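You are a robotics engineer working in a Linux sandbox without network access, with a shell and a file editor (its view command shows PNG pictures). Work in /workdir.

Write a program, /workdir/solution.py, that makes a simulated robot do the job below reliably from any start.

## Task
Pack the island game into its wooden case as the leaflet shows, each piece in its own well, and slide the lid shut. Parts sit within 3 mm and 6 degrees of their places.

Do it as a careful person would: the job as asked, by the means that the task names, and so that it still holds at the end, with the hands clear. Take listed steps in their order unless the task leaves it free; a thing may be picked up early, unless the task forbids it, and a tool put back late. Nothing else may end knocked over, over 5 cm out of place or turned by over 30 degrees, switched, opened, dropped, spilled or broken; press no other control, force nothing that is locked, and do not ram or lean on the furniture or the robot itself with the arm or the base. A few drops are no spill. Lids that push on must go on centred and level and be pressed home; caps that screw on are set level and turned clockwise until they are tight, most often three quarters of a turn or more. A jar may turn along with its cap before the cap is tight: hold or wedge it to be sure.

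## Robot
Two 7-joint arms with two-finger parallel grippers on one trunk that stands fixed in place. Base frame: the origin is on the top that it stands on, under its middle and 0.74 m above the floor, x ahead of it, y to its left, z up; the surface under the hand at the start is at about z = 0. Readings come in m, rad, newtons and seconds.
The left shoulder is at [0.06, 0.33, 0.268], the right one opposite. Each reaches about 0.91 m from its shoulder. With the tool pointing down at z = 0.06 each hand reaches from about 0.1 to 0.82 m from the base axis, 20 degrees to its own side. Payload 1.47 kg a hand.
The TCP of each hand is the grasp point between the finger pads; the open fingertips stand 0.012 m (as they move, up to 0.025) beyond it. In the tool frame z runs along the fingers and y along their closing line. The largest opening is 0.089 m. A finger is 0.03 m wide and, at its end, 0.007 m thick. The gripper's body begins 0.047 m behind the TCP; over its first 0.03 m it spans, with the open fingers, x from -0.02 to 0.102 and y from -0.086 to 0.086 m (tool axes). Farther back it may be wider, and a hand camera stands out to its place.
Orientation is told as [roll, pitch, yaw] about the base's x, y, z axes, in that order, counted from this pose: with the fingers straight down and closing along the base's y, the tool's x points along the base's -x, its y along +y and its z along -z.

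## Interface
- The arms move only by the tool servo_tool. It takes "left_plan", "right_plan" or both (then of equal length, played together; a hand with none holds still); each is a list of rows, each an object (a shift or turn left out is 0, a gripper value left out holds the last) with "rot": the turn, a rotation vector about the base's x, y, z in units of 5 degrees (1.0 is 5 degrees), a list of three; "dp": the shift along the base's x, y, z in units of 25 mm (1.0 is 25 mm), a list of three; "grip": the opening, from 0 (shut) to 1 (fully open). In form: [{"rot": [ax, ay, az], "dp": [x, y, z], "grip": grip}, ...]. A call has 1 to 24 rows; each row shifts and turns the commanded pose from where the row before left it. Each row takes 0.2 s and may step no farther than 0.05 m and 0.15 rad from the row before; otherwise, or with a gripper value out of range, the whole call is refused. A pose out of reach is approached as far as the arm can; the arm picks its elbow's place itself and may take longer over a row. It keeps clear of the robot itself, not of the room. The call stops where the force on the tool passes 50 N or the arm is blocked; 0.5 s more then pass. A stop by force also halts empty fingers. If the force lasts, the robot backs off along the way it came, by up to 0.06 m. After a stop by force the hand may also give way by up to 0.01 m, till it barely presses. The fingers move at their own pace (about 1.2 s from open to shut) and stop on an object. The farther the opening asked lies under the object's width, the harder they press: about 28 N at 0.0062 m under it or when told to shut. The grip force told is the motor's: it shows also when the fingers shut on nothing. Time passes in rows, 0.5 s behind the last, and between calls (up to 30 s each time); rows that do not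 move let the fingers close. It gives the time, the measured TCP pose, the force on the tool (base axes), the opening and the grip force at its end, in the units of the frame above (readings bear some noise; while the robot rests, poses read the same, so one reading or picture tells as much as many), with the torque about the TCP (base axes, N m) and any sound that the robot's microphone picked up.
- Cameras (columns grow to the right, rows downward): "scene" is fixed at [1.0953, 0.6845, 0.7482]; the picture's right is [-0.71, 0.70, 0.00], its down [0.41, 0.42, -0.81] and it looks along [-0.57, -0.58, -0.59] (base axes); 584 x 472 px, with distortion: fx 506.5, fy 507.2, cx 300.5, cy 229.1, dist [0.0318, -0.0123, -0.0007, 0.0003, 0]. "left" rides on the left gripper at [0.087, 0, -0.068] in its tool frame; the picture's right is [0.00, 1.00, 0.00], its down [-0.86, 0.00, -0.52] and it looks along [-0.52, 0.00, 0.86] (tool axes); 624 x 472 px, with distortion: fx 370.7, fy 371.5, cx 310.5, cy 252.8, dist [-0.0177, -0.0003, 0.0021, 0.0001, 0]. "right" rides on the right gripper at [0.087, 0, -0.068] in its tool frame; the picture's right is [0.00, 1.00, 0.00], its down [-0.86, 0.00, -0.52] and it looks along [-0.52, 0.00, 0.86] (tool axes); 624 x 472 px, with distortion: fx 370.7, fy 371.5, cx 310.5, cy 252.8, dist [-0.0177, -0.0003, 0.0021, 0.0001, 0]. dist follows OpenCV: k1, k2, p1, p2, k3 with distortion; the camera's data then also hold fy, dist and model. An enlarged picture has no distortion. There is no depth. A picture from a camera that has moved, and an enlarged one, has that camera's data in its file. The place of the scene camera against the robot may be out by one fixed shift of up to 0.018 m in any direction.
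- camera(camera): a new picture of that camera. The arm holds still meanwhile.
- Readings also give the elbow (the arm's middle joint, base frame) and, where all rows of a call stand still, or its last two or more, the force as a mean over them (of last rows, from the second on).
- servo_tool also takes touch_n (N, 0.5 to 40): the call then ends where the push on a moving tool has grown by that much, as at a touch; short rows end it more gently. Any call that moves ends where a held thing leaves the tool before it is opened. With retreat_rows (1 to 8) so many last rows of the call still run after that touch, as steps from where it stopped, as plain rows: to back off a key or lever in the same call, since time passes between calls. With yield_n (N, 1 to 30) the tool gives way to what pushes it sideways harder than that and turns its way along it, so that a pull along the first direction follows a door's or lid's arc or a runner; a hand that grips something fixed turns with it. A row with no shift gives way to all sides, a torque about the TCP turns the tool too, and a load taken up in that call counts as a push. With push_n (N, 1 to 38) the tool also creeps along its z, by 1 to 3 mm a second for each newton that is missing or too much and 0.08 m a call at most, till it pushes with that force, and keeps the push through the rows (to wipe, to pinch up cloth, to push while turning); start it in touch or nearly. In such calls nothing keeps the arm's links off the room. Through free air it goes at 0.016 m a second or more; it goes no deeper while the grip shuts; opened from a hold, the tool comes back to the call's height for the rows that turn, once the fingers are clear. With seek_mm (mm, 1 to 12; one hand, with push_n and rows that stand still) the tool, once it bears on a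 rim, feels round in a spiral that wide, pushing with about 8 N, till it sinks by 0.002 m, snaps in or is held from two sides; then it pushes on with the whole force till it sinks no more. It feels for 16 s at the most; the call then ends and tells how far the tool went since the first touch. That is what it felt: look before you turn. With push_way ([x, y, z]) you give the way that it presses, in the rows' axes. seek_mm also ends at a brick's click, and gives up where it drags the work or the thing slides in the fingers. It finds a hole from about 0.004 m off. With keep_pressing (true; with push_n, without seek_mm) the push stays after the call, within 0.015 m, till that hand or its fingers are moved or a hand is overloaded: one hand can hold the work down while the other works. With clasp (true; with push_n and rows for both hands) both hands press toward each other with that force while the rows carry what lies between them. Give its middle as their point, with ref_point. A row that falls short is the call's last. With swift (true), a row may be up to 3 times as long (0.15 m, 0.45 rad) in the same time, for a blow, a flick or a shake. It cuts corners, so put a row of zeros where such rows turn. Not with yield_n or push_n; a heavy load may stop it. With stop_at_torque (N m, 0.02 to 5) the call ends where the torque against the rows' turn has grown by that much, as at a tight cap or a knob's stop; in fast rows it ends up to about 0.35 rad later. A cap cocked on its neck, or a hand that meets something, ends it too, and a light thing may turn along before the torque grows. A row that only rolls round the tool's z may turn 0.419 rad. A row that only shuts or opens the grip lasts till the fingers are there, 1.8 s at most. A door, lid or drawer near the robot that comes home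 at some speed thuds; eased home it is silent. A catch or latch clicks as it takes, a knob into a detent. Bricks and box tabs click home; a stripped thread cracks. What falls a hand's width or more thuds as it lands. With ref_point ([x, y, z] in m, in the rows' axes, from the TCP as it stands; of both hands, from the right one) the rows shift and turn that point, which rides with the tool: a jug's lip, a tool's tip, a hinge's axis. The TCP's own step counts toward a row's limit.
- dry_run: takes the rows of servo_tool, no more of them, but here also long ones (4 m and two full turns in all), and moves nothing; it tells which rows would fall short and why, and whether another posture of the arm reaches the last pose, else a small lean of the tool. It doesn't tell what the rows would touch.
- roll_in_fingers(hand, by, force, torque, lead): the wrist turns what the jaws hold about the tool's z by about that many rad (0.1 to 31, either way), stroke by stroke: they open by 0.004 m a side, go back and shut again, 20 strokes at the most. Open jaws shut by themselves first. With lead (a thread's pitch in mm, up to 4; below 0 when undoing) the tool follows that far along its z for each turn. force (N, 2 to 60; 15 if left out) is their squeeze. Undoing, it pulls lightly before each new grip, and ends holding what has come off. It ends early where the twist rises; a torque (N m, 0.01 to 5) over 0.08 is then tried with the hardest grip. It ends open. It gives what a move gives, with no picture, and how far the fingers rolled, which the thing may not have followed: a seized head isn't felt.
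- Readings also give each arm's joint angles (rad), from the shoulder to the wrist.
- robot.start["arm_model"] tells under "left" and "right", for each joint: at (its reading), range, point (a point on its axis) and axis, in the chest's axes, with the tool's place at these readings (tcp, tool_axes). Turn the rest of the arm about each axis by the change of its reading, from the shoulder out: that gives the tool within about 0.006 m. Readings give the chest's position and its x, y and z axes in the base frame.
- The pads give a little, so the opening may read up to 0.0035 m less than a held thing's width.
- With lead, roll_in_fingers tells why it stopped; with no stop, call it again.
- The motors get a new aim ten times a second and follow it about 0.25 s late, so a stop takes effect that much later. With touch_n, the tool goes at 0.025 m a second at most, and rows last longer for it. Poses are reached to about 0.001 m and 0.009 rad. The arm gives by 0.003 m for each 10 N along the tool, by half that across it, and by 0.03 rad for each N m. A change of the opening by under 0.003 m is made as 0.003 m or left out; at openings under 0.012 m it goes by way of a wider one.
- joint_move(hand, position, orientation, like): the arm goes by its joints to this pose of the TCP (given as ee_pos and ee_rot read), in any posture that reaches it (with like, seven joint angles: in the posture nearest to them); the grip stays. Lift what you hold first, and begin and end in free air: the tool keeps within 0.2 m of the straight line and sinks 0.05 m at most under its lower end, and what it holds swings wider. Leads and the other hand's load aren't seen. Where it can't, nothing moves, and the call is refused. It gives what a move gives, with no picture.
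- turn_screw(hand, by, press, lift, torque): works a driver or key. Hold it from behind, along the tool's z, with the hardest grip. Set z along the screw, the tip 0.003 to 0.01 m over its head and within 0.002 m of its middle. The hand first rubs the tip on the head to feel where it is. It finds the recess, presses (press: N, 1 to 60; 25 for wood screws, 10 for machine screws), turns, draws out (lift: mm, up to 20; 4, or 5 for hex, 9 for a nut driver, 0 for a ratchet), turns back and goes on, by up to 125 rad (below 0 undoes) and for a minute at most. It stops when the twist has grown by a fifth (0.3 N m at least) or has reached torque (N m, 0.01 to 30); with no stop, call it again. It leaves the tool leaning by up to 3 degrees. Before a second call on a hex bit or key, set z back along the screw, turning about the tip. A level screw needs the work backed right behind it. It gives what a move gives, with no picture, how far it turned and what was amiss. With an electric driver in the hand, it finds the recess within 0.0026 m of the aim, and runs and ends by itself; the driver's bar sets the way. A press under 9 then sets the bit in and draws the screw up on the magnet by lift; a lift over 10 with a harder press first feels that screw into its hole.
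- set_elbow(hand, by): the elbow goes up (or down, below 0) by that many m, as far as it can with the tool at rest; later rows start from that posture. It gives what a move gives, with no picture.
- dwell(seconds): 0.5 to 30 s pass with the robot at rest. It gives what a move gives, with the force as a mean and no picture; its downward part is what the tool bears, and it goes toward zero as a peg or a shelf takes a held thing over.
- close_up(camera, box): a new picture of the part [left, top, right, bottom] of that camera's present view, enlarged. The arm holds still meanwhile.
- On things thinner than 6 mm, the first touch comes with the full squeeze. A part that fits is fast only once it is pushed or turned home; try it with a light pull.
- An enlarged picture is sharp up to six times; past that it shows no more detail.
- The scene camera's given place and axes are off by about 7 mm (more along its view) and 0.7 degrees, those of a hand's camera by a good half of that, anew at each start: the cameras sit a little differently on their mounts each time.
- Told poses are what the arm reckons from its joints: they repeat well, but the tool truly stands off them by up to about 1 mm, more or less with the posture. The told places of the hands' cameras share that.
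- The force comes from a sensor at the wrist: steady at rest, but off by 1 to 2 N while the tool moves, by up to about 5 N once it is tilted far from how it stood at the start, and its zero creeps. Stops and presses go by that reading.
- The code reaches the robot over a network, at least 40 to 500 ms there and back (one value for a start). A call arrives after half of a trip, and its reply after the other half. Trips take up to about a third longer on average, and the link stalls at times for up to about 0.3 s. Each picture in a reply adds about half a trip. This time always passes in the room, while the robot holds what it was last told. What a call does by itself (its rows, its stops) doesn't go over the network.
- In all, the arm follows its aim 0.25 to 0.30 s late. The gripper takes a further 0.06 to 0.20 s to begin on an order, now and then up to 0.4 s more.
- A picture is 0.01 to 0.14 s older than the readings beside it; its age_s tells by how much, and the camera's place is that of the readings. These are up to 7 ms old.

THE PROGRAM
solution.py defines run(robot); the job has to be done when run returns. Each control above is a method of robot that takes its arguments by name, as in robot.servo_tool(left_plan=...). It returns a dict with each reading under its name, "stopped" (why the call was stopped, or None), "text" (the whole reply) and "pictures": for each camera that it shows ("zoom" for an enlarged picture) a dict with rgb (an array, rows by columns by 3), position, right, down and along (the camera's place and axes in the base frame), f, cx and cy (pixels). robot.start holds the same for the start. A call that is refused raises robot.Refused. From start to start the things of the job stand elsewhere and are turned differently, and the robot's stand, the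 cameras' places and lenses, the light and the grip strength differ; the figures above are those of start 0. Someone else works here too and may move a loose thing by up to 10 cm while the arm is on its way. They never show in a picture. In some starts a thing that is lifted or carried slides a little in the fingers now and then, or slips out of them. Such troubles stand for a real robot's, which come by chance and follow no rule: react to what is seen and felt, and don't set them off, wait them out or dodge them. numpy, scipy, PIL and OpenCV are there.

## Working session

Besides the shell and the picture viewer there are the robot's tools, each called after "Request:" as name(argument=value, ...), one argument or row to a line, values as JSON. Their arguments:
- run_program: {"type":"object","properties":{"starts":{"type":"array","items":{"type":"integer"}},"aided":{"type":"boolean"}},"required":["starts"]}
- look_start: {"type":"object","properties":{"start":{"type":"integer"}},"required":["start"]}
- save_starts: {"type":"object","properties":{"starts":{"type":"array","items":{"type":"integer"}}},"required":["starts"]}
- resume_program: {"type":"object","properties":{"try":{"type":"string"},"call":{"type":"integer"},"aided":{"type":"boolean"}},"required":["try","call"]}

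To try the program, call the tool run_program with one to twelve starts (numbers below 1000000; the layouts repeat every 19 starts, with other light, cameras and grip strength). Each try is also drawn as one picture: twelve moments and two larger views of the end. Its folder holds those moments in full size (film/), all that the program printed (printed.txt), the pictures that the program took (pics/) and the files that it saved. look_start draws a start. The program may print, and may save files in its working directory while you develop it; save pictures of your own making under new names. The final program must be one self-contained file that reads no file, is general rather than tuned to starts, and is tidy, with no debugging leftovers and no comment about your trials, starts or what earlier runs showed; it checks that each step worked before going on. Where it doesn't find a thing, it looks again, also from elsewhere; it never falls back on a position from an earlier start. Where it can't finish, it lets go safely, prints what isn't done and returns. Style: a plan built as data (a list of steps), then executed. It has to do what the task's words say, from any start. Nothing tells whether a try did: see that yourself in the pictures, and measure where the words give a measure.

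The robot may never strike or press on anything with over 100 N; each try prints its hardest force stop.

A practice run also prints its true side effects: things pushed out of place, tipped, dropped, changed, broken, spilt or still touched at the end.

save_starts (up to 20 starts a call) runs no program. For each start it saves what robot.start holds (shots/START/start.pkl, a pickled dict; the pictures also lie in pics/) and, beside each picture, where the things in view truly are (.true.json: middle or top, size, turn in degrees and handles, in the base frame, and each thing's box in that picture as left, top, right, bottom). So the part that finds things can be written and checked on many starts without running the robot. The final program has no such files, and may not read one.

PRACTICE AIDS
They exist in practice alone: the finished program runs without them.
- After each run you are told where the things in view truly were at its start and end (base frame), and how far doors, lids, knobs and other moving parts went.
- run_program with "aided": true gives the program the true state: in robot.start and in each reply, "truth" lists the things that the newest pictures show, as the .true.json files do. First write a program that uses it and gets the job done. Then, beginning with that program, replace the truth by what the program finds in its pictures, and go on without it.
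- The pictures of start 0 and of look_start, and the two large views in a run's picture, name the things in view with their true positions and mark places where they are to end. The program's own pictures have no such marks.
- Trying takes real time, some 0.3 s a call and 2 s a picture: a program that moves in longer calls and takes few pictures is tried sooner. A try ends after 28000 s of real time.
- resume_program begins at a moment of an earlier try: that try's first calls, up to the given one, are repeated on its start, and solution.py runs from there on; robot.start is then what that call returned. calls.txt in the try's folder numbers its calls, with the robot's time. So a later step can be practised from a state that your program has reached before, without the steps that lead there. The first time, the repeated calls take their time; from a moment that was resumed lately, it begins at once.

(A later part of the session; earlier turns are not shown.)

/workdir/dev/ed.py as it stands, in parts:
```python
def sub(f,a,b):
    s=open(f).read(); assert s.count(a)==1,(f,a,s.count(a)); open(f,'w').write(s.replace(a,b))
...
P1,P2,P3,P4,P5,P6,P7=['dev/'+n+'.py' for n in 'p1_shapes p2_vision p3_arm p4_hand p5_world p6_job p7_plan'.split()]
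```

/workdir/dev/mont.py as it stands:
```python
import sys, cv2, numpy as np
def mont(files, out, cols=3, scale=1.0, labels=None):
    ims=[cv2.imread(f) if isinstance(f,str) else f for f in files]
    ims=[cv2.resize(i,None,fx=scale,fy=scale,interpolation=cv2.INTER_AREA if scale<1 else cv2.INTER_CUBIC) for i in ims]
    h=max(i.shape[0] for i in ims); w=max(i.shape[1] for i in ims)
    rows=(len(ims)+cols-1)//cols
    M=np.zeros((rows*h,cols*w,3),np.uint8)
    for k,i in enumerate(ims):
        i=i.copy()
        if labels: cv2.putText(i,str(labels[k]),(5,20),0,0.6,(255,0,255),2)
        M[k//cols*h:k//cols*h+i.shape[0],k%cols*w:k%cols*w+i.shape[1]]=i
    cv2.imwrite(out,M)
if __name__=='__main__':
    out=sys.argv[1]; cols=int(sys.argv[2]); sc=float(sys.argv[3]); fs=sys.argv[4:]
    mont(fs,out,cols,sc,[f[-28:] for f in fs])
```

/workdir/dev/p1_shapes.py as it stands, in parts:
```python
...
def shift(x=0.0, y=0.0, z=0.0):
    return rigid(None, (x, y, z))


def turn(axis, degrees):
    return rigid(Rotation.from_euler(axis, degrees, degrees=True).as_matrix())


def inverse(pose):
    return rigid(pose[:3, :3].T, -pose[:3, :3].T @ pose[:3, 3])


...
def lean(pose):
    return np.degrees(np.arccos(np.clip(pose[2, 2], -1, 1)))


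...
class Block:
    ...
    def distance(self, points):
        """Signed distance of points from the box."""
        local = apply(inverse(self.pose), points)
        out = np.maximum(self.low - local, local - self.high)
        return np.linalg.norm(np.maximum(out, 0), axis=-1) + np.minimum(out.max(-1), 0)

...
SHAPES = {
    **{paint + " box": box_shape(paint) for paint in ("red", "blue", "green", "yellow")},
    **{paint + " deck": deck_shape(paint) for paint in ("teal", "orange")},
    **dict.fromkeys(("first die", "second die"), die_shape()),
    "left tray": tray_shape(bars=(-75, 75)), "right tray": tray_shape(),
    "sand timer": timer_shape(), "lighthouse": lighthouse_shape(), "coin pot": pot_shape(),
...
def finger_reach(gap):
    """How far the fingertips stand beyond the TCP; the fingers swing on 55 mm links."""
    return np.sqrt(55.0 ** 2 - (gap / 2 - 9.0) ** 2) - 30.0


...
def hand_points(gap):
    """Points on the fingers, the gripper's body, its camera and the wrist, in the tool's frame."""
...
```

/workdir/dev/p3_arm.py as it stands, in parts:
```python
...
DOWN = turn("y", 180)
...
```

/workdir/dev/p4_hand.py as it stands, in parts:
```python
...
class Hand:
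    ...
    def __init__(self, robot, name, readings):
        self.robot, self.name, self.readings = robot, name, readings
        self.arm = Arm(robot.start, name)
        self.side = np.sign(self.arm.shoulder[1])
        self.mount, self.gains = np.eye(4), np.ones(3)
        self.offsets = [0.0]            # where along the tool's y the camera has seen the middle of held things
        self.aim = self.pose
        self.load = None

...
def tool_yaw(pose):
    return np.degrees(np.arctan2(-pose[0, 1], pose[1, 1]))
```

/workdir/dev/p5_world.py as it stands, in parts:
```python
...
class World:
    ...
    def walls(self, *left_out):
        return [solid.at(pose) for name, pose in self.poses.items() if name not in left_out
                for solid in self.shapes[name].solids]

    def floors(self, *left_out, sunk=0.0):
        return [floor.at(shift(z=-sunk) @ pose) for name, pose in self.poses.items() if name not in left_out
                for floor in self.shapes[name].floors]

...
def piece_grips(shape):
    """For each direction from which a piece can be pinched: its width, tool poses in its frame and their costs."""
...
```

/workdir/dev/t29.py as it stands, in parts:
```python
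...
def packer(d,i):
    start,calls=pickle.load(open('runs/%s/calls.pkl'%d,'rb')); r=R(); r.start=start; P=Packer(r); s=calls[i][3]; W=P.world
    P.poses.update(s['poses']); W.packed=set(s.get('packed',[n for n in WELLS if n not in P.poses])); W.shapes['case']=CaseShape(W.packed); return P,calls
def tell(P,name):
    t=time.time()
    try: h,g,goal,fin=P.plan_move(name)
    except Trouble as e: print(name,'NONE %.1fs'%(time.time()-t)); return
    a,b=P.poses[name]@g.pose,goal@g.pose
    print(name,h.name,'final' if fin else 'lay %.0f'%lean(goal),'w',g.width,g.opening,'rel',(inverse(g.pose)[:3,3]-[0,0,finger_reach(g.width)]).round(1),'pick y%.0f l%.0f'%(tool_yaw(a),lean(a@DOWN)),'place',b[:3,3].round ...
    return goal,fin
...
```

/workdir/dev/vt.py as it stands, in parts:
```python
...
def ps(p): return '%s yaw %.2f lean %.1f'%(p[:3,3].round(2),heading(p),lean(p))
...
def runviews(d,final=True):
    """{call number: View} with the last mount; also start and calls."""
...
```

```bash
cd /workdir && cat dev/p2_vision.py
```

```text
# -------------------------------------------------------------------- vision

Fit = namedtuple("Fit", "pose edges paint seen matches")
WORKSPACE = Block((100, -750, -10), (720, 750, 300))


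def merit(fit):
    return (2 * fit.edges + fit.paint) / 3 * min(1.0, 0.6 + fit.seen)


def is_sure(fit):
    return merit(fit) > 0.5 and fit.edges > 0.48


def freedom(x=0.0, y=0.0, z=0.0, roll=0.0, pitch=0.0, yaw=0.0, frame=np.eye(4)):
    """The twists by which a guessed pose may be off, given along the axes of frame (mm, degrees)."""
    spread = np.r_[x, y, z, np.radians([roll, pitch, yaw])]
    return (np.kron(np.eye(2), frame[:3, :3]) * spread)[:, spread > 0]


def tones(rgb):
    """Two colour ratios that shading leaves nearly alone, and the brightness."""
    log = np.log(np.maximum(rgb, 0) + 6)
    return log[..., 0] - log[..., 1], log[..., 1] - log[..., 2], rgb.max(-1)


def likeness(paint, a, b, value):
    """How much, from 0 to 1, these tones look like the paint."""
    (a0, b0), (a1, b1), darkest, brightest = PAINTS[paint]
    share = np.clip(((a - a0) * (a1 - a0) + (b - b0) * (b1 - b0)) / ((a1 - a0) ** 2 + (b1 - b0) ** 2), 0, 1)
    ideal_a, ideal_b = a0 + share * (a1 - a0), b0 + share * (b1 - b0)
    off = np.hypot(a - ideal_a, b - ideal_b) / (0.055 + 0.1 * np.hypot(ideal_a, ideal_b))
    return np.clip(1.7 - off, 0, 1) * np.clip(np.minimum(value - darkest, brightest - value) / 30 + 0.5, 0, 1)


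class View:
    """One picture, free of distortion, with its camera and whatever blocks the sight."""

    def __init__(self, picture, mount=np.eye(4), blocks=(), gains=1.0):
        self.focal = np.array([picture["f"], picture.get("fy", picture["f"])])
        self.centre = np.array([picture["cx"], picture["cy"]]) - 0.5
        self.size = np.array(picture["rgb"].shape[1::-1])
        unclipped = 1 - (picture["rgb"] / 255) ** 6
        rgb = (picture["rgb"] * (1 + (gains - 1) * unclipped)).astype(np.float32)
        if picture.get("dist") is not None:
            lens = np.array([[self.focal[0], 0, self.centre[0]], [0, self.focal[1], self.centre[1]], [0, 0, 1]])
            maps = cv2.initUndistortRectifyMap(lens, np.array(picture["dist"], float), None, lens,
                                               tuple(map(int, self.size)), cv2.CV_32FC1)
            rgb = cv2.remap(rgb, *maps, cv2.INTER_CUBIC, borderMode=cv2.BORDER_REPLICATE)
        self.rgb = cv2.GaussianBlur(rgb, (0, 0), 0.7)
        axes = Rotation.from_matrix(np.c_[picture["right"], picture["down"], picture["along"]]).as_matrix()
        self.told = rigid(axes, 1000 * np.array(picture["position"]))
        self.pose = self.told @ mount
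        self.blocks = list(blocks)
        self.maps = {}

    @property
    def eye(self):
        return self.pose[:3, 3]

    def project(self, points, pose=None):
        local = apply(inverse(self.pose if pose is None else pose), points)
        return self.centre + self.focal * local[..., :2] / np.maximum(local[..., 2:], 1.0)

    def cast(self, pixels, z):
        """Where the rays through these pixels come down to height z."""
        rays = level((pixels - self.centre) / self.focal, 1.0) @ self.pose[:3, :3].T
        return self.eye + rays * ((z - self.eye[2]) / np.minimum(rays[:, 2], -1e-3))[:, None]

    def sees(self, points, blocks=(), margin=4):
        pixels = self.project(points)
        seen = ((pixels >= margin) & (pixels < self.size - margin - 1)).all(-1)
        for block in [*self.blocks, *blocks]:
            seen[seen] = ~block.hides(points[seen], self.eye)
        return seen

    def sample(self, pixels):
        pixels = pixels.astype(np.float32)
        return cv2.remap(self.rgb, pixels[..., 0], pixels[..., 1], cv2.INTER_LINEAR, borderMode=cv2.BORDER_REPLICATE)

    def balance(self, case):
        """The gains that would take the colour cast out of this view, going by the grey insert of the case."""
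        spots, _ = facing_spots(self, SHAPES["case"], case)
        points = apply(case, spots["at"][spots["paint"] == "grey"])
        a, b, _ = tones(np.median(self.sample(self.project(points[self.sees(points)])[None])[0], axis=0))
        return np.exp([0.015 - a, 0.0, b - 0.035])

    def map(self, paint):
        """The likeness of each pixel to the paint; dark goes by what is around it, and a pip is dark on white."""
        if paint in ("dark", "pip") and paint not in self.maps:
            width = int(8 * self.focal[0] / min(self.eye[2], 250)) | 1
            closed = cv2.morphologyEx(self.rgb, cv2.MORPH_CLOSE, np.ones((width, width), np.uint8))
            self.maps["dark"] = np.clip(6.3 - 7 * self.rgb.max(-1) / np.maximum(closed.max(-1), 1), 0, 1)
            self.maps["pip"] = self.maps["dark"] * likeness("white", *tones(closed))
        elif paint not in self.maps:
            self.maps[paint] = likeness(paint, *tones(self.rgb))
        return self.maps[paint]

    def lookup(self, paints, pixels):
        """The likeness of the pixels (..., n, 2) to their n paints."""
        columns, rows = np.moveaxis(np.clip(np.rint(pixels), 0, self.size - 1).astype(int), -1, 0)
        found = np.zeros(rows.shape)
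        for paint in np.unique(paints):
            chosen = paints == paint
            found[..., chosen] = self.map(paint)[rows[..., chosen], columns[..., chosen]]
        return found


def facing_spots(view, shape, pose):
    """The spots that the shape turns to the camera, and the areas that they show it.

    Orange that faces the light from above does not count, since it then looks like wood.
    """
    eye = apply(inverse(pose), view.eye)
    slant = (unit(eye - shape.spots["at"]) * shape.spots["normal"]).sum(1)
    glaring = (shape.spots["paint"] == "orange") & (shape.spots["normal"] @ pose[2, :3] > 0.8)
    chosen = (slant > 0.1) & ~shape.hides(shape.spots["at"], eye)
    return shape.spots[chosen], (shape.spots["area"] * slant * ~glaring)[chosen]


class Contour:
    """The marks of a posed shape that a view shows, and the picture across each of them."""

    def __init__(self, view, shape, pose, blocks):
        eye = apply(inverse(pose), view.eye)
        marks = shape.marks
        sight = unit(eye - marks["at"])
        own, beyond = (sight * marks["normal"]).sum(1), (sight * marks["beyond"]).sum(1)
        shown = (own > 0) & ((beyond <= 0) | (marks["sharp"] & (own >= beyond)))
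        marks, sight, outline = marks[shown], sight[shown], beyond[shown] <= 0
        ridge = marks["normal"] + marks["beyond"]
        graze = unit(np.cross(marks["along"], sight))
        bulge = np.where(outline[:, None], graze, unit(ridge))
        core = ridge / np.maximum(1 + (marks["normal"] * marks["beyond"]).sum(1), 0.1)[:, None]
        local = marks["at"] + marks["round"][:, None] * (bulge - core)
        open_to_view = ~shape.hides(local, eye)
        chosen = open_to_view & view.sees(apply(pose, local), blocks)
        self.view, self.possible = view, open_to_view.sum()
        self.local, self.paints, self.outline = local[chosen], marks["paint"][chosen], outline[chosen]
        self.weight = np.where(self.outline, 1.0, 0.4)
        points = apply(pose, self.local)
        self.pixels = view.project(points)
        along = unit(view.project(apply(pose, self.local + 0.1 * marks["along"][chosen])) - self.pixels)
        self.along, self.outward = along, np.c_[-along[:, 1], along[:, 0]]
        slope = np.stack([((view.project(points + 0.1 * axis) - self.pixels) * self.outward).sum(1) / 0.1
                          for axis in np.eye(3)], 1)
        self.jacobian = np.c_[slope, np.cross(points - pose[:3, 3], slope)]

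    def edges(self, reach, step):
        """Offsets across the marks, how much each is like the expected edge, and the contrast there."""
        offsets = np.arange(-reach - 4, reach + 4 + step / 2, step)
        across = self.pixels[:, None] + offsets[:, None] * self.outward[:, None]
        rgb = sum(self.view.sample(across + k * self.along[:, None]) for k in (-1.5, 0, 1.5)) / 3
        slope = gaussian_filter1d(rgb, 0.7 / step, axis=1, order=1, mode="nearest") / step
        shade = unit(rgb + 6)
        hue_slope = slope - shade * (slope * shade).sum(-1, keepdims=True)
        contrast = np.sqrt((slope ** 2).sum(-1) + 6 * (hue_slope ** 2).sum(-1))
        strength = contrast / (np.linalg.norm(rgb, axis=-1) + 60)
        like = np.zeros(contrast.shape)
        for paint in np.unique(self.paints):
            like[self.paints == paint] = likeness(paint, *tones(rgb[self.paints == paint]))
        side = int(round(2 / step))
        within, without = np.roll(like, side, 1), np.roll(like, -side, 1) * self.outline[:, None]
        worth = strength ** 2 / (strength ** 2 + 0.02 ** 2) * (0.5 + 0.5 * within) * (1 - 0.4 * without)
        peak = (contrast >= np.roll(contrast, 1, 1)) & (contrast > np.roll(contrast, -1, 1))
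        return offsets, worth * (peak & (abs(offsets) <= reach)), contrast

    def nearest_edges(self, reach):
        """For each mark the offset of its best edge, to a fraction of a pixel, and that edge's worth."""
        offsets, worth, contrast = self.edges(reach, 0.5)
        best = np.clip((worth * np.exp(-0.5 * (offsets / reach) ** 2)).argmax(1), 1, len(offsets) - 2)
        rows = np.arange(len(best))
        before, here, after = (contrast[rows, best + k] for k in (-1, 0, 1))
        part = 0.25 * (after - before) / np.maximum(2 * here - before - after, 1e-6)
        return offsets[best] + np.clip(part, -0.5, 0.5), worth[rows, best]


def contours_of(views, shape, pose, blocks):
    contours = [Contour(view, shape, pose, blocks) for view in views]
    return [contour for contour in contours if len(contour.pixels) >= 8]


def sweep(contours, basis, spent, spread):
    """The change of pose, in units of basis, that lays the most marks onto edges."""
    random = np.random.default_rng(0)
    jacobian = np.vstack([contour.jacobian for contour in contours]) @ basis
    weight = np.concatenate([contour.weight for contour in contours])
    scale = np.linalg.norm(jacobian, axis=1).mean()
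    reach = int(np.clip(2.5 * spread * scale, 4, 70))
    worth = np.vstack([contour.edges(reach, 1.0)[1] for contour in contours])
    best, scatter = np.zeros(len(spent)), np.eye(len(spent)) * spread
    for _ in range(7):
        width = max(1.5, 0.7 * np.linalg.norm(jacobian @ scatter, axis=1).mean())
        tent = -abs(np.arange(-int(width) - 1, int(width) + 2))[None] / (width + 1)
        field = grey_dilation(worth, structure=tent, mode="constant")
        trials = np.r_[[best], best + random.normal(size=(400, len(best))) @ scatter.T]
        columns = np.clip(np.rint(trials @ jacobian.T).astype(int) + reach + 4, 0, worth.shape[1] - 1)
        score = field[np.arange(len(weight)), columns] @ weight / weight.sum()
        elite = trials[np.argsort(0.004 * ((trials + spent) ** 2).sum(1) - score)[:30]]
        best = elite[0]
        scatter = np.linalg.cholesky((elite - best).T @ (elite - best) / 30 + 1e-6 * np.eye(len(best)))
    return best


def refine(views, shape, pose, basis, blocks=(), spreads=(1.0, 0.3)):
    """Fit a shape to the views, starting at pose and moving it within the freedom given by basis."""
    spent = np.zeros(basis.shape[1])
    for spread, reach in [(spread, None) for spread in spreads] + [(None, 3), (None, 2), (None, 2)]:
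        contours = contours_of(views, shape, pose, blocks)
        if not contours:
            return Fit(pose, 0.0, 0.0, 0.0, [])
        if spread:
            change = sweep(contours, basis, spent, spread)
        else:
            found = [contour.nearest_edges(reach) for contour in contours]
            offset, worth = map(np.concatenate, zip(*found))
            jacobian = np.vstack([contour.jacobian for contour in contours]) @ basis
            weight = np.concatenate([contour.weight for contour in contours])
            change = np.zeros(len(spent))
            for _ in range(5):
                trust = weight * worth / (1 + ((offset - jacobian @ change) / (0.25 * reach)) ** 2)
                change = np.linalg.solve(jacobian.T * trust @ jacobian + np.eye(len(spent)),
                                         jacobian.T @ (trust * offset) - spent)
        pose, spent = nudge(pose, basis @ change), spent + change
    leeway = np.concatenate([0.35 * np.linalg.norm(contour.jacobian[:, :3], axis=1) for contour in contours]).clip(0.8)
    met = np.minimum(2 * worth, 1) * np.clip(2 - abs(offset - jacobian @ change) / leeway, 0, 1)
    matches = [(contour.view, contour.local, contour.pixels + o[:, None] * contour.outward, contour.outward,
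                m * contour.weight) for contour, (o, m) in zip(contours, found)]
    seen = max(len(contour.pixels) / contour.possible for contour in contours)
    return Fit(pose, met @ weight / weight.sum(), paint_match(views, shape, pose, blocks), seen, matches)


def paint_match(views, shape, pose, blocks=()):
    """The share of the shape's visible surface that has the right colour in the views."""
    right, total = 0.0, 1e-9
    for view in views:
        spots, areas = facing_spots(view, shape, pose)
        points = apply(pose, spots["at"])
        areas = areas * view.sees(points, blocks)
        right += areas @ view.lookup(spots["paint"], view.project(points))
        total += areas.sum()
    return right / total


def by_print(views, shape, pose, blocks, doubles):
    """The pose, turned by the one of the doubles that puts the shape's print where the views show it."""
    def score(candidate):
        total = 0.0
        for view in views:
            spots, areas = facing_spots(view, shape, candidate)
            points = apply(candidate, spots["at"])
            pale = np.log(view.sample(view.project(points)[None])[0].min(-1).clip(0) + 6)
            seen, printed = view.sees(points, blocks), spots["paint"] == shape.print
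            ground = (spots["normal"] @ spots["normal"].T > 0.95) & seen & ~printed
            contrast = (pale - ground @ pale / ground.sum(1).clip(1)) * (-2 if shape.print == "dark" else 2)
            total += (areas * (seen & printed & ground.any(1))) @ (contrast.clip(0, 1) - 0.3)
        return total

    return max((pose @ double for double in doubles), key=score)


def key_density(view, shape, span):
    """How much more of the shape's key colour there is within span of each pixel than farther around."""
    key = view.map(shape.key)
    return cv2.blur(key, (int(span) | 1,) * 2) - cv2.blur(key, (int(4 * span) | 1,) * 2)


def key_pixels(view, shape, distance):
    """Pixels at which the middle of the shape might be, going by its key colour."""
    span = np.median(shape.size) * view.focal[0] / distance
    density, step = key_density(view, shape, span), max(1, int(span / (16 if shape.key == "pip" else 11)))
    rows, columns = np.nonzero(density[::step, ::step] > {"pip": 0.03, "pink": 0.08}.get(shape.key, 0.17))
    return np.c_[columns, rows] * float(step)


def surround(shape, rotation, sight):
    """Points just outside the outline that the turned shape shows along the line of sight."""
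    across = unit(np.cross(sight, [0.3, 1, 0]))
    ways = oval(1, sides=12) @ [across, unit(np.cross(sight, across))]
    points = shape.marks["at"] @ rotation.T
    return points[(points @ ways.T).argmax(0)] + 4 * ways


def colour_score(view, shape, rotation, places, blocks=()):
    """How well the colours in the view agree with the turned shape at each of these neighbouring places."""
    middle = rigid(rotation, places.mean(0))
    spots, areas = facing_spots(view, shape, middle)
    if blocks:
        areas = areas * view.sees(apply(middle, spots["at"]), blocks)
    pixels = view.project(places[:, None] + spots["at"] @ rotation.T)
    framed = ((pixels >= 0) & (pixels < view.size)).all(-1)
    halo = view.project(places[:, None] + surround(shape, rotation, middle[:3, 3] - view.eye))
    spill = view.lookup(np.full(halo.shape[1], shape.key), halo).mean(1, keepdims=True)
    gain = (view.lookup(spots["paint"], pixels) - 0.3 - 0.7 * spill) * framed
    return gain @ areas / np.sqrt(areas.sum() + 1)


def propose(view, shape, places, attitude, yaws, count):
    """The few poses, at these places and turns, whose colours agree best with the view."""
    scored = []
    cells = np.floor(places[:, :2] / (2 * shape.size.max()))
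    for cell in np.unique(cells, axis=0):
        group = places[(cells == cell).all(1)]
        for yaw in yaws:
            rotation = (turn("z", yaw) @ attitude)[:3, :3]
            score = colour_score(view, shape, rotation, group)
            scored += [(score[i], rigid(rotation, group[i])) for i in best_apart(score, group, shape.size.min())]
    chosen = []
    for score, pose in sorted(scored, key=lambda entry: -entry[0]):
        if score > 0 and not any(near(pose, other, np.median(shape.size) / 2, 40) for _, other in chosen):
            chosen.append((score, pose))
            if len(chosen) == count:
                break
    return chosen


def best_apart(score, places, distance):
    """The index of the best score, and of the best one well away from it."""
    first = score.argmax()
    far = np.linalg.norm(places - places[first], axis=1) > distance
    return {first, np.where(far, score, -np.inf).argmax() if far.any() else first}


def detect(view, shape, attitudes, height, region, blocks, slack):
    """Fits of the shape anywhere in the region, best first; height(pose) tells how high a pose would rest."""
    pixels = key_pixels(view, shape, 1.1 * view.eye[2])
    pixels = pixels[view.sees(view.cast(pixels, 8), blocks, 0)]
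    proposals = []
    for attitude in attitudes:
        places = view.cast(pixels, height(attitude))
        places = places[region.distance(places) < 0]
        proposals += propose(view, shape, places, attitude, range(0, 360, 10), 6)
    fits = []
    for _, pose in sorted(proposals, key=lambda entry: -entry[0])[:4 + 2 * len(attitudes)]:
        pose[:3, 3] = view.cast(view.project(pose[None, :3, 3]), height(pose))[0]
        reach = np.sqrt(shape.size.max()) / 2
        fits.append(refine([view], shape, pose, freedom(reach, reach, slack, yaw=20 / reach), blocks))
    return sorted(fits, key=merit, reverse=True)


def tumble(views, shape, middle, blocks):
    """The best fit of a piece that lies near middle, turned in any way."""
    places = middle * [1, 1, 0] + grid(range(-36, 37, 3), range(-36, 37, 3), range(8, 84, 3))
    support = 0.0
    for view in views:
        density = key_density(view, shape, np.median(shape.size) * view.focal[0] / np.linalg.norm(view.eye - middle))
        columns, rows = np.clip(view.project(places), 0, view.size - 1).astype(int).T
        support += np.sqrt(density[rows, columns].clip(0))
    places = places[np.argsort(-support)[:150]]
    starts = [start for rotation in Rotation.random(400, random_state=0).as_matrix()
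              for score in [sum(colour_score(view, shape, rotation, places, blocks) for view in views)]
              for start in [(score.max(), rigid(rotation, places[score.argmax()]))]]
    starts.sort(key=lambda start: -start[0])
    basis = freedom(3, 3, 3, 12, 12, 12)
    return max((refine(views, shape, pose, basis, blocks, (1.0, 0.6, 0.3)) for _, pose in starts[:24]), key=merit)


def find_tray(view, middle, blocks):
    """The pose of a square tray near middle, by the straight edges of its rim, and how clear they are."""
    cell, half = 2.0, 150
    ticks = np.arange(-half, half + 1) * cell
    plane = np.stack([*np.meshgrid(ticks, ticks, indexing="ij"), np.full((len(ticks),) * 2, 15.0)], -1)
    points = plane + [middle[0], middle[1], 0]
    grey = np.log(view.sample(view.project(points)).sum(-1) + 30)
    valid = cv2.erode(view.sees(points, blocks).astype(np.float32), np.ones((5, 5), np.uint8))
    rim, best = int(round(142 / cell)), (-1.0, None)
    for yaw in np.arange(-45, 45, 1.0):
        warp = cv2.getRotationMatrix2D((half, half), -yaw, 1.0)
        turned, mask = (cv2.warpAffine(image, warp, image.shape) for image in (grey, valid))
        mask = cv2.erode(mask, np.ones((5, 5), np.uint8))
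        score = 0
        for axis in (0, 1):
            run = (2 * rim - 10, 1) if axis == 0 else (1, 2 * rim - 10)
            ridge = np.clip(-gaussian_filter1d(turned, 1.2, axis=axis, order=2) / 0.02, -1, 1) * mask
            line = np.sqrt(np.maximum(cv2.blur(ridge, run), 0) + 0.05)
            score = score + np.roll(line, rim, axis) + np.roll(line, -rim, axis)
        score = score[rim:-rim, rim:-rim] / 4
        i, j = np.unravel_index(score.argmax(), score.shape)
        if score[i, j] > best[0]:
            best = score[i, j], shift(*middle[:2]) @ turn("z", yaw) @ shift(ticks[i + rim], ticks[j + rim])
    return best[1], best[0]


def solve_mount(matches, pose):
    """How a hand camera truly sits, from edges of the case (standing on the table) in several views.

    Returns the correction to the camera's told pose, the case's pose and the worst view's misfit in pixels.
    """
    def unpack(x):
        return nudge(np.eye(4), x[:6] * [4, 4, 8, 0.007, 0.007, 0.007]), shift(x[6], x[7]) @ turn("z", x[8])

    def misfits(x):
        mount, case = unpack(x)
        return [((view.project(apply(case, local), view.told @ mount) - pixels) * outward).sum(1)[worth > 0.4]
                for view, local, pixels, outward, worth in matches]

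    x = np.r_[np.zeros(6), pose[:2, 3], heading(pose)]
    for scale in (5.0, 0.4):
        x = least_squares(lambda x: np.concatenate([*misfits(x), x[:6]]), x, loss="soft_l1", f_scale=scale).x
    return *unpack(x), max(np.median(abs(misfit)) for misfit in misfits(x))
```

```bash
cd /workdir && cat dev/p3_arm.py; cat dev/t29.py; cat dev/debug.py; cat dev/faults.py; cat dev/build.sh; cat dev/ed.py; cat dev/lg.sh
```

```text
# ---------------------------------------------------------------- kinematics

DOWN = turn("y", 180)
CAMERA_SLANT = 31.2
CAMERA = shift(87, 0, -68) @ turn("y", -CAMERA_SLANT) @ turn("z", 90)

# The arm, stretched upwards from its shoulder, as capsules: joint that carries it, ends, radius.
LINKS = [
    (1, (0, 0, 0), (0, 84, 0), 55), (1, (0, 84, 0), (0, 80, 115), 58), (1, (0, 80, 115), (0, 0, 125), 52),
    (2, (0, 0, 125), (5, 10, 210), 50), (2, (5, 10, 210), (52, 55, 293), 52), (3, (52, 0, 293), (-25, 0, 386), 55),
    (4, (-25, 0, 386), (-25, 0, 520), 50), (4, (-25, 0, 520), (-25, -40, 636), 58),
    (5, (-25, 0, 636), (-101, 0, 636), 55), (6, (-101, 0, 636), (-101, 0, 790), 55),
]


class Arm:
    """Where an arm's tool and links are for given joint angles, and the reverse."""

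    def __init__(self, start, name):
        model = start["arm_model"][name]
        chest = rigid(np.array(start["chest axes"]).T, 1000 * np.array(start["chest position"]))
        self.reading, self.limits = np.array(model["at"]), np.array(model["range"])
        self.points = apply(chest, 1000 * np.array(model["point"]))
        self.axes = unit(np.array(model["axis"]) @ chest[:3, :3].T)
        self.tool = chest @ rigid(np.array(model["tool_axes"]).T, 1000 * np.array(model["tcp"]))
        self.shoulder, self.sense = self.points[0], np.sign(self.axes[0, 2])
        self.cross = np.cross(np.eye(3), self.axes[:, None])
        upright = self.frames(np.zeros(7))
        balls = [(joint, apply(inverse(upright[joint]), self.shoulder + centre), radius)
                 for joint, a, b, radius in LINKS for centre in np.linspace(a, b, 5)]
        self.carriers, self.centres, self.radii = map(np.array, zip(*balls))

    def frames(self, joints):
        angles = (joints - self.reading)[:, None, None]
        frames = np.tile(np.eye(4), (7, 1, 1))
        frames[:, :3, :3] += np.sin(angles) * self.cross + (1 - np.cos(angles)) * (self.cross @ self.cross)
        frames[:, :3, 3] = self.points - np.einsum("nij,nj->ni", frames[:, :3, :3], self.points)
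        return np.array(list(itertools.accumulate(frames, np.matmul)))

    def layout(self, joints):
        """The tool's pose and the centres of the balls that make up the links."""
        frames = self.frames(joints)
        carriers = frames[self.carriers]
        return frames[6] @ self.tool, np.einsum("nij,nj->ni", carriers[:, :3, :3], self.centres) + carriers[:, :3, 3]

    def solve(self, pose, swivel=0.0):
        """Joint angles for the pose with the upper arm rolled by swivel, or None if it is out of reach."""
        x, y, _ = apply(pose, (0, 0, -246)) - self.shoulder
        azimuth, yaw = np.arctan2(y, x), np.arctan2(-pose[0, 1], pose[1, 1])
        joints = np.array([self.sense * azimuth - swivel, 0.3, swivel, 1.9, 0, 1.0, self.sense * (azimuth - yaw) - np.pi])
        free = [0, 1, 3, 4, 5, 6]
        for _ in range(25):
            frames = self.frames(joints)
            tool = frames[6] @ self.tool
            error = twist_to(tool, pose) * [1, 1, 1, 300, 300, 300]
            if np.linalg.norm(error) < 0.5:
                joints[6] = wrap(joints[6], 2 * np.pi)
                return joints if ((joints - self.limits.T) * [[1], [-1]]).min() > 0.08 and joints[3] > 0.65 else None
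            axes = np.einsum("nij,nj->ni", frames[:, :3, :3], self.axes)
            points = np.einsum("nij,nj->ni", frames[:, :3, :3], self.points) + frames[:, :3, 3]
            jacobian = np.c_[np.cross(axes, tool[:3, 3] - points), 300 * axes][free]
            change = np.linalg.solve(jacobian @ jacobian.T + 40 * np.eye(6), jacobian @ error)
            joints[free] += change * min(1, 0.5 / abs(change).max())
        return None
from vt import *
class R: pass
def packer(d,i):
    start,calls=pickle.load(open('runs/%s/calls.pkl'%d,'rb')); r=R(); r.start=start; P=Packer(r); s=calls[i][3]; W=P.world
    P.poses.update(s['poses']); W.packed=set(s.get('packed',[n for n in WELLS if n not in P.poses])); W.shapes['case']=CaseShape(W.packed); return P,calls
def tell(P,name):
    t=time.time()
    try: h,g,goal,fin=P.plan_move(name)
    except Trouble as e: print(name,'NONE %.1fs'%(time.time()-t)); return
    a,b=P.poses[name]@g.pose,goal@g.pose
    print(name,h.name,'final' if fin else 'lay %.0f'%lean(goal),'w',g.width,g.opening,'rel',(inverse(g.pose)[:3,3]-[0,0,finger_reach(g.width)]).round(1),'pick y%.0f l%.0f'%(tool_yaw(a),lean(a@DOWN)),'place',b[:3,3].round(),'y%.0f l%.0f'%(tool_yaw(b),lean(b@DOWN)),'%.1fs'%(time.time()-t))
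    return goal,fin
if __name__=='__main__':
    P,calls=packer('013_start5',62)
    for n in WELLS: tell(P,n); P.world.note_packed(n)
    for d,n in (('013_start6','coin pot'),('013_start10','lighthouse')):
        P,calls=packer(d,-1)
        for _ in range(4):
            r=tell(P,n)
            if not r or r[1]: break
            P.poses[n]=r[0]
# ---- dev only
import pickle as _pk, time as _tm, traceback as _tb, contextlib as _cl
np.set_printoptions(suppress=True,linewidth=200)
def _ps(p): return '(%.1f %.1f %.1f y%.1f l%.1f)'%(*p[:3,3],heading(p),lean(p))
def _ts(p): return '(%.1f %.1f %.1f y%.1f l%.1f)'%(*p[:3,3],tool_yaw(p),lean(p@DOWN))
def _s(x):
    if isinstance(x,Fit): return '%s e%.2f p%.2f s%.2f m%.2f'%(_ps(x.pose),x.edges,x.paint,x.seen,merit(x))
    if isinstance(x,np.ndarray) and x.shape==(4,4): return _ts(x) if x[2,2]<-.3 else _ps(x)
    if isinstance(x,np.ndarray): return str(x.round(2)) if x.size<9 else 'arr'
    if isinstance(x,Hand): return x.name
    if isinstance(x,View): return 'V%s'%getattr(x,'n','?')
    if isinstance(x,(list,tuple)): return '['+' '.join(_s(k) for k in x[:4])+']'
    if isinstance(x,float): return '%.2f'%x
    if isinstance(x,(Block,Shape,Worker,World)) or callable(x): return ''
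    return str(x)[:110]
_D=[0]; _CALLS=[]; _PK=[None]
def _wrap(o,n,pre=False):
    f=o[n] if isinstance(o,dict) else getattr(o,n,None)
    if f is None: return
    def g(*a,**k):
        t=' '.join(x for x in map(_s,a) if x)
        if a and isinstance(a[0],Worker): _PK[0]=a[0]
        if pre: print(' '*_D[0]+'>',n,t)
        _D[0]+=1
        try: r=f(*a,**k)
        finally: _D[0]-=1
        if not pre: print(' '*_D[0]+n,t,'=>',_s(r))
        elif r is not None: print(' '*_D[0]+'<',n,_s(r))
        return r
    o.__setitem__(n,g) if isinstance(o,dict) else setattr(o,n,g)
for _c in (Worker,Packer):
    for _n,_f in list(vars(_c).items()):
        if callable(_f) and _n not in ('__init__','other','nearer_hand','room','posture','raised','rise','engage','park','travel','lid_trouble','read_print','check_load','vantages','swing','look','seat_error','reaches','holder','lid_place','is_seated','lid_offset','lowest','looker'): _wrap(_c,_n,True)
for _n in ('detect','refit','shows_seated','lid_shortfall'): _wrap(World,_n)
_wrap(World,'locate',True)
PLAN=[s._replace(action=getattr(Packer,s.action.__name__)) for s in PLAN]
for _n in ('solve_mount','find_tray','choose_grip','tumble'):
    def _mk(n,f):
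        def g(*a,**k):
            r=f(*a,**k); print(' '*_D[0]+n,'=>',_s(r) if n!='solve_mount' else ((twist_to(np.eye(4),r[0])*[1,1,1,57.3,57.3,57.3]).round(2),_s(r[1:]))); return r
        return g
    globals()[_n]=_mk(_n,globals()[_n])
_rf=refine
def refine(*a,**k):
    r=_rf(*a,**k)
    import sys
    f=sys._getframe(1)
    while f.f_code.co_name.startswith('<'): f=f.f_back
    if f.f_code.co_name not in ('detect','refit','tumble','find_leaflet') and not (f.f_code.co_name=='fit_from' and f.f_back.f_code.co_name[0]=='<'): print(' '*_D[0]+'refine',_s(a[0]),_s(a[2]),'=>',_s(r))
    return r
_vi=View.__init__
def _vinit(s,p,*a,**k): _vi(s,p,*a,**k); s.n=len(_CALLS)
View.__init__=_vinit
class _Rec:
    def __init__(s,r): s.r=r; s.start=r.start; s.Refused=r.Refused
    def __getattr__(s,n):
        def g(**k):
            try: r=getattr(s.r,n)(**k)
            except s.r.Refused as e: print(' '*_D[0]+'REFUSED',n,e); _CALLS.append((n,k,None,None)); raise
            r=dict(r); P=_PK[0]
            _CALLS.append((n,k,r,P and dict(packed=set(P.world.packed),handled=set(P.handled),stand=P.stand,lost=dict(P.world.lost),offsets={h.name:list(h.offsets) for h in P.hands},poses={a:b.copy() for a,b in P.poses.items()},hands={h.name:(h.mount,h.gains,h.load and tuple(h.load)) for h in (P.left,P.right)})))
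            h=k.get('hand') or ('left' if 'left_plan' in k else 'right' if 'right_plan' in k else None)
            if h:
                p=rigid(Rotation.from_euler('xyz',r[h+'_ee_rot']).as_matrix(),1000*np.array(r[h+'_ee_pos']))@DOWN
                o={a:b for a,b in k.items() if a not in('hand','position','orientation','like',h+'_plan')}
                print(' '*_D[0]+'#%d t%.0f %s %s'%(len(_CALLS),r['time_s'],h[0],n[0]),_ts(p),'F',*r[h+'_contact_force'],'T',*r[h+'_torque'],'g%.1f/%.0f'%(1000*r[h+'_finger_gap'],r[h+'_grasp_force']),'q3 %.2f'%r[h+'_joint angles'][2],o or '',(r['stopped'] or '')[15:90].split(';')[0],*[l for l in r['text'].split('\n') if 'sound' in l or 'heard' in l])
            return r
        return g
def _restore(P,snap):
    P.poses.update(snap['poses']); W=P.world
    W.packed=set(snap.get('packed',[n for n in WELLS if n not in P.poses])); W.shapes['case']=CaseShape(W.packed)
    P.handled=set(snap.get('handled',W.packed)); P.stand=snap.get('stand',P.poses['case']); W.lost=snap.get('lost',{})
    for h in P.hands: h.offsets=snap.get('offsets',{}).get(h.name,[0.])
    for h in (P.left,P.right):
        h.mount,h.gains,l=snap['hands'][h.name]; h.load=l and Load(*l)
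_run=globals().get('experiment',run)
def run(robot):
    import io
    o=io.StringIO(); t=_tm.process_time()
    with _cl.redirect_stdout(o):
        try: _run(_Rec(robot))
        except Exception: _tb.print_exc(file=o); print('CRASH')
    open('log.txt','w').write(o.getvalue())
    _pk.dump((dict(robot.start),_CALLS),open('calls.pkl','wb'))
    print('\n'.join(l[:200] for l in o.getvalue().split('\n') if l.startswith(('Trying','Not done','The game','CRASH'))),'cpu %.0f'%(_tm.process_time()-t))
def _resume(robot,d,i=-1,first=None):
    st,calls=_pk.load(open('/workdir/runs/%s/calls.pkl'%d,'rb'))
    if first: st=_pk.load(open('/workdir/runs/%s/calls.pkl'%first,'rb'))[0]
    robot.start={**st,**{k:v for k,v in dict(robot.start).items() if k!='pictures'}}
    P=Packer(robot); _restore(P,calls[i][3]); _PK[0]=P; return P
def _tr(r):
    print('TRUTH',[(t['name'][:9],t['centre'],t['yaw'],t.get('tilt')) for t in r.get('truth') or [] if 'lid' in t['name'] or 'case' in t['name']])
# dev only: drop held pieces on purpose, to practise the recovery
_P_DROP=0.6; _DROPPED=set()
class _Faulty:
    def __init__(s,r): s.r=r; s.start=r.start; s.Refused=r.Refused; s.rng=np.random.default_rng(int(abs(r.start['left_ee_pos'][0]*1e5+r.start['pictures']['left']['f']*1e3)))
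    def __getattr__(s,n): return getattr(s.r,n)
    def joint_move(s,**k):
        h=getattr(_PK[0],k['hand']); L=h.load
        if L and L.name in _WHAT and L.name not in _DROPPED:
            if L.name in WELLS or s.rng.random()<.45: _DROPPED.add(L.name)
            else: return s.r.joint_move(**k)
            if s.rng.random()<_P_DROP or L.name not in WELLS:
                goal=rigid(Rotation.from_euler('xyz',k['orientation']).as_matrix(),1000*np.array(k['position']))@DOWN
                t=twist_to(h.pose,goal); t[3:]*=min(1,.5/max(np.linalg.norm(t[3:]),1e-6)); n=max(int(np.linalg.norm(t[:3])/s.rng.uniform(25,45))+1,5)
                i=max(0,min(n,int(s.rng.integers(-1,n+2))-2))
                rows=[{'dp':(t[:3]/n/25).tolist(),'rot':(np.degrees(t[3:])/n/5).tolist()} for _ in range(min(n,i+3))]+[{}]
                rows[i]={**rows[i],'grip':min(1,(h.gap+4)/OPEN)}
                print('FAULT',L.name,i,n)
                s.r.servo_tool(**{h.name+'_plan':rows})
                r=dict(s.r.servo_tool(**{h.name+'_plan':[{'grip':max(0,L.width-7)/OPEN}]})); r['stopped']='fault'; return r
        return s.r.joint_move(**k)
_WHAT=set(WELLS)
_plain=run
def experiment(robot): _plain(_Faulty(robot))
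#!/bin/bash
# build.sh [final | experiment.py]
cd /workdir
python3 - "$@" <<'PY'
import glob,sys
parts=sorted(glob.glob('dev/p[1-7]_*.py'))
if sys.argv[1:]!=['final']: parts+=sys.argv[1:]+['dev/debug.py']
s='\n\n\n'.join(open(f).read().strip('\n') for f in parts)+'\n'
compile(s,'solution.py','exec'); open('solution.py','w').write(s); print(s.count('\n'),'lines')
PY
def sub(f,a,b):
    s=open(f).read(); assert s.count(a)==1,(f,a,s.count(a)); open(f,'w').write(s.replace(a,b))
def span(f,a,b,new):
    s=open(f).read(); i=s.index(a); j=s.index(b,i) if b else len(s); open(f,'w').write(s[:i]+new+s[j:])
P1,P2,P3,P4,P5,P6,P7=['dev/'+n+'.py' for n in 'p1_shapes p2_vision p3_arm p4_hand p5_world p6_job p7_plan'.split()]
#!/bin/bash
# lg.sh run [from-pattern]
sed 's/ q3 [-0-9.]* */ /; s/[0-9]* (\(right\|left\) hand): the force on the tool changed by as much as was asked/TOUCH/; s/{.touch_n.: \([0-9.]*\)}/t\1/' /workdir/runs/$1/log.txt | cut -c1-${W:-160}
```

```bash
cd /workdir && python3 - <<'E'
exec(open('dev/ed.py').read())
sub(P4,"""        self.mount, self.gains""","""        self.parking = shift(480, 450 * self.side, 260) @ turn("z", 180) @ DOWN
        self.mount, self.gains""")
E
dev/build.sh; cat dev/vt.py | head -60; time python3 dev/t29.py
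```

```text
2004 lines
import glob,pickle,json,time,sys
for f in sorted(glob.glob('dev/p[1-6]_*.py')): exec(compile(open(f).read(),f,'exec'))
from mont import mont
def tool(st,h): return rigid(Rotation.from_euler('xyz',st[h+'_ee_rot']).as_matrix(),1000*np.array(st[h+'_ee_pos']))@DOWN
def mkview(p,st,h,mount=np.eye(4)): return View(p,mount,[b.at(tool(st,h)) for b in finger_blocks(1000*st[h+'_finger_gap'])] if h!='scene' else [])
def load(f,mount=np.eye(4)):
    p=pickle.load(open(f,'rb')); v=mkview(p,p['state'],p['cam'],mount); v.p=p; return v
def draw(v,items,blocks=(),sc=1):
    im=cv2.resize(np.clip(v.rgb,0,255).astype('u1')[:,:,::-1],None,fx=sc,fy=sc,interpolation=cv2.INTER_CUBIC)
    for sh,pose in items:
        c=Contour(v,sh,pose,blocks)
        for p,o in zip(c.pixels,c.outline): cv2.circle(im,tuple(np.rint(((p+.5)*sc-.5)*16).astype(int).tolist()),16,(0,255,0) if o else (255,0,255),-1,cv2.LINE_AA,4)
    return im
def ps(p): return '%s yaw %.2f lean %.1f'%(p[:3,3].round(2),heading(p),lean(p))
def fs(f): return '%s e%.2f p%.2f s%.2f'%(ps(f.pose),f.edges,f.paint,f.seen)
np.set_printoptions(suppress=True,linewidth=200)
def truth(s):
    T={}
    for c in ('scene','left','right'):
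        for t in json.load(open('shots/%d/pics/000_%s.true.json'%(s,c)))['things']:
            T[t['name'],tuple(t['centre'])]=t
    return tposes(list(T.values()))
def tposes(T):
    P={}; bx=[t for t in T if t['name']=='player box']; dk=[t for t in T if 'deck' in t['name']]
    def pose(t,z=None,dy=0): c=1000*np.array(t['centre']); return shift(c[0],c[1],c[2] if z is None else z)@turn('z',t['yaw']+dy)
    for n,t in zip(('red box','blue box','green box','yellow box'),bx): P[n]=pose(t)
    for n,t in zip(('teal deck','orange deck'),dk): P[n]=pose(t)
    for t in T:
        n=t['name']
        if 'case' in n: P['case']=pose(t,0)
        if 'lid' in n: P['lid']=pose(t)@shift(z=-10.5)
        if 'leaflet' in n: P['leaflet']=pose(t,0)@shift(y=-26.5)
        if 'tray' in n: P['left tray' if t['centre'][1]>0 else 'right tray']=pose(t,0)
        if 'die' in n: P['second die' if t['centre'][1]>0.1 else 'first die']=pose(t)
        if 'timer' in n: P['sand timer']=pose(t,None,-90)
        if 'pawn' in n: P['lighthouse']=pose(t)
        if 'pot' in n: P['coin pot']=pose(t)
    return P
def runviews(d,final=True):
    """{call number: View} with the last mount; also start and calls."""
    start,calls=pickle.load(open(d+'/calls.pkl','rb'))
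    st=dict(start); last=[c[3] for c in calls if c[3]][-1]; V={}
    for i,(n,k,r,s) in enumerate(calls):
        if r is None: continue
        if n in('camera','close_up'):
            h=k['camera']; m,g,l=(last if final else s)['hands'][h]
            v=View(r['pictures'][h if n=='camera' else 'zoom'],m,[b.at(tool(st,h)) for b in finger_blocks(1000*st[h+'_finger_gap'])],g)
            v.h=h; v.tool=tool(st,h); v.snap=s; v.truth=r.get('truth'); v.raw=r['pictures'][h if n=='camera' else 'zoom']['rgb']; v.st=dict(st); V[i+1]=v
        else: st.update(r)
    return V,start,calls
red box right final w 32.0 48.0 rel [-0.  0. -1.] pick y-180 l0 place [434. -76.  48.] y180 l0 1.5s
blue box right final w 32.0 48.0 rel [ 0.   0.  -2.5] pick y-180 l0 place [434. -24.  47.] y180 l0 1.6s
green box right final w 32.0 48.0 rel [ 0.   0.  -2.5] pick y-180 l0 place [434.  28.  47.] y180 l0 1.5s
yellow box right final w 32.0 48.0 rel [ 0.   0.  -2.5] pick y-180 l0 place [434.  80.  47.] y180 l0 1.5s
teal deck right final w 18.0 34.0 rel [-0.   0.  -5.5] pick y-90 l0 place [486. -64.  47.] y-90 l0 1.6s
orange deck right final w 18.0 34.0 rel [-0.   0.  -5.5] pick y-90 l0 place [526. -64.  47.] y-90 l0 1.5s
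sand timer right final w 75 89.0 rel [ 0.  0. -1.] pick y-180 l0 place [485.  26.  39.] y180 l0 1.3s
lighthouse right final w 19.5 35.5 rel [ 0.  0. -7.] pick y-95 l0 place [484.  91.  47.] y-90 l0 0.7s
coin pot left final w 30 46 rel [ 4.5  0.  -1. ] pick y-135 l0 place [524.  85.  49.] y-135 l0 1.4s
first die right final w 20.0 36.0 rel [0.  0.  0.5] pick y-180 l0 place [529.   2.  48.] y180 l0 1.1s
second die left final w 20.0 36.0 rel [0.  0.  0.5] pick y-176 l0 place [529.  42.  48.] y180 l0 0.1s
coin pot left lay 0 w 30 38 rel [-4.5  0.  -1. ] pick y128 l30 place [578. 310.  37.] y150 l60 26.1s
coin pot left final w 30 46 rel [ 4.5  0.  -1. ] pick y-135 l0 place [523.  96.  49.] y-135 l0 0.7s
lighthouse NONE 0.5s
real	0m44.060s
user	0m43.050s
sys	0m0.433s
```

```bash
cd /workdir && ls runs/013_start10; ls dev/t2*.py; cat > dev/t30.py <<'E'
from t29 import *
P,calls=packer('013_start10',-1)
print({k:ps(v) for k,v in P.poses.items()},P.world.packed)
E
python3 dev/t30.py; tail -30 dev/t28.py; ls runs/013_start10/film
```

```text
calls.pkl
calls.txt
film
film.png
log.txt
pics
printed.txt
solution.py
dev/t2.py
dev/t20.py
dev/t21.py
dev/t22.py
dev/t23.py
dev/t24.py
dev/t25.py
dev/t26.py
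dev/t27.py
dev/t28.py
dev/t29.py
{'leaflet': '[229.41 -23.9    0.71] yaw 93.95 lean 0.2', 'case': '[482.55  -3.27   0.  ] yaw 89.14 lean 0.0', 'first die': '[ 600.31 -284.35   15.  ] yaw 90.22 lean 0.0', 'right tray': '[ 516.   -316.85    0.  ] yaw 0.00 lean 0.0', 'lid': '[465.86 308.17  17.72] yaw 87.58 lean 0.0', 'coin pot': '[604.65 221.8   21.5 ] yaw -98.58 lean 0.0', 'second die': '[608.28 302.07  15.  ] yaw -1.77 lean 0.0', 'left tray': '[507.1  305.24   0.  ] yaw -2.00 lean 0.0', 'lighthouse': '[531.2   87.84  23.71] yaw 77.98 lean 121.7'} {'orange deck', 'yellow box', 'blue box', 'red box', 'green box', 'teal deck', 'sand timer'}
    sh.marks=sh.marks[~np.isclose(sh.marks['at'][:,2]+20.5,p[6])&~np.isclose(sh.marks['at'][:,2]+20.5,p[8])]; sh.screens=SHAPES['lighthouse'].screens; return sh
def pot(p):
    return Shape((30,30,33),'gold',4.).loft([(oval(r),z-16.5) for r,z in [(p[0],0),(p[1],p[2]),(p[3],p[2]+p[4])]],['gold','gold'])
def timer(p):
    shape=Shape((75,27.7,24),"pink",3.5)
    for side in (0,180):
        frame=turn("z",side)@turn("y",90)@turn("z",90); cap=oval(p[0],sides=6)
        shape.loft([(cap,p[1]),(cap,37.5)],["walnut"],frame,p[2])
        shape.loft([(oval(r,sides=16),z) for r,z in ((p[3],0.1),(p[4],p[5]),(p[6],p[7]),(p[8],p[1]-.1))],["pink"]*3,frame)
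    shape.screens=SHAPES['sand timer'].screens; shape.marks=shape.marks[abs(shape.marks["at"][:,0])>1]; return shape
for name,mk,p in (('lighthouse',light,[10,10,14,9.1,23.5,7.7,33,8.9,41]),('coin pot',pot,[15,15,32,14,1]),('sand timer',timer,[13.86,30.5,.7,1,7.3,12,8.5,22,7.7])):
    B=freedom(1,1,yaw=.5*(name=='sand timer'))
    data=[(v,refine([v],mk(p),q,B).pose) for v,q in D[name]]
    data=[(v,q) for v,q in data if refine([v],mk(p),q,B,spreads=()).edges>.5]
    def cost(p):
        sh=mk(p); c=[]
        for v,q in data:
            f=refine([v],sh,q,B,spreads=()); C=Contour(v,sh,f.pose,()); o,w=C.nearest_edges(2); c.append(np.average(np.where(w>.1,np.minimum(abs(o),1.5),1.5),weights=C.weight))
        return np.mean(c)
    p=np.array(p,float); best=cost(p); print(name,len(data),best,flush=True)
    for step in (.4,.2,.1):
        for i in range(len(p)):
            for sg in (1,-1):
                ok=False
                while True:
                    q=p.copy(); q[i]+=sg*step; c=cost(q)
                    if c<best-.001: best,p,ok=c,q,True
                    else: break
                if ok: break
    print(best,p.round(2),np.mean([refine([v],mk(p),q,B,spreads=()).edges for v,q in data]),flush=True)
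00_0s.png
01_27s.png
02_75s.png
03_105s.png
04_124s.png
05_158s.png
06_187s.png
07_236s.png
08_278s.png
09_362s.png
10_440s.png
11_529s.png
```

```bash
cd /workdir && cat > dev/t30.py <<'E'
from t29 import *
P,calls=packer('013_start10',-1); W=P.world; n='lighthouse'
sh=SHAPES[n]; G=piece_grips(sh)
pose=P.poses[n]; pose=pose @ turn("z", np.degrees(np.arctan2(-pose[2, 0], pose[2, 1])))
print((inverse(P.poses['case'])@pose).round(2))
R_=[]
for ti,t in enumerate(sh.twins):
  for way,(w,tools,c) in enumerate(G):
    T=pose@t@tools
    if lean(T[0]@DOWN)>66: continue
    pts=hand_points(w+3.5)@T[:,:3,:3].transpose(0,2,1)+T[:,None,:3,3]
    cl=np.min([s.distance(pts).min(1) for s in W.walls(n)+W.floors(n)],0)
    i=cl.argmax(); R_.append((cl[i],ti,way,tool_yaw(T[i]),lean(T[i]@DOWN),T[i][2,1],(inverse(tools[i])[:3,3]-[0,0,finger_reach(w)]).round(1)))
for r in sorted(R_,key=lambda r:-r[0])[:12]: print(np.round(r[:6],2),r[6])
P.poses[n]=pose; tell(P,n)
V,_,_=runviews('runs/013_start10'); print(list(V)[-12:])
E
python3 dev/t30.py
```

```text
[[  0.97  -0.12  -0.19  91.83]
 [ -0.22  -0.51  -0.83 -47.28]
 [  0.     0.85  -0.53  23.71]
 [  0.     0.     0.     1.  ]]
[ -3.13   6.    16.   166.3    1.67   0.  ] [ 4.5  0.  -5.5]
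[ -3.13   6.    17.   -13.7    1.67  -0.  ] [-4.5 -0.  -5.5]
[ -3.13  18.    32.   -13.7    1.67  -0.  ] [ 4.5  0.  -5.5]
[ -3.13  18.    33.   166.3    1.67   0.  ] [ 4.5  0.  -5.5]
[-3.5   4.   17.    3.16 25.73 -0.43] [-10.   -0.    0.5]
[-3.5  16.   32.    3.16 25.73 -0.43] [-10.    0.    0.5]
[  -3.5    16.     33.   -176.84   25.73    0.43] [10.   0.   0.5]
[  -3.5     4.     16.   -176.84   25.73    0.43] [10.   0.   0.5]
[ -3.5    6.    18.   166.3   13.33   0.  ] [-0.  0.  2.]
[ -3.5    6.    19.   -13.7   13.33  -0.  ] [0. 0. 2.]
[ -3.5   18.    30.   -13.7   13.33  -0.  ] [-0.  0.  2.]
[ -3.5   18.    31.   166.3   13.33   0.  ] [ 0. -0.  2.]
lighthouse NONE 0.5s
[194, 197, 201, 204, 206, 208, 210, 212, 214, 216, 218, 220]
```

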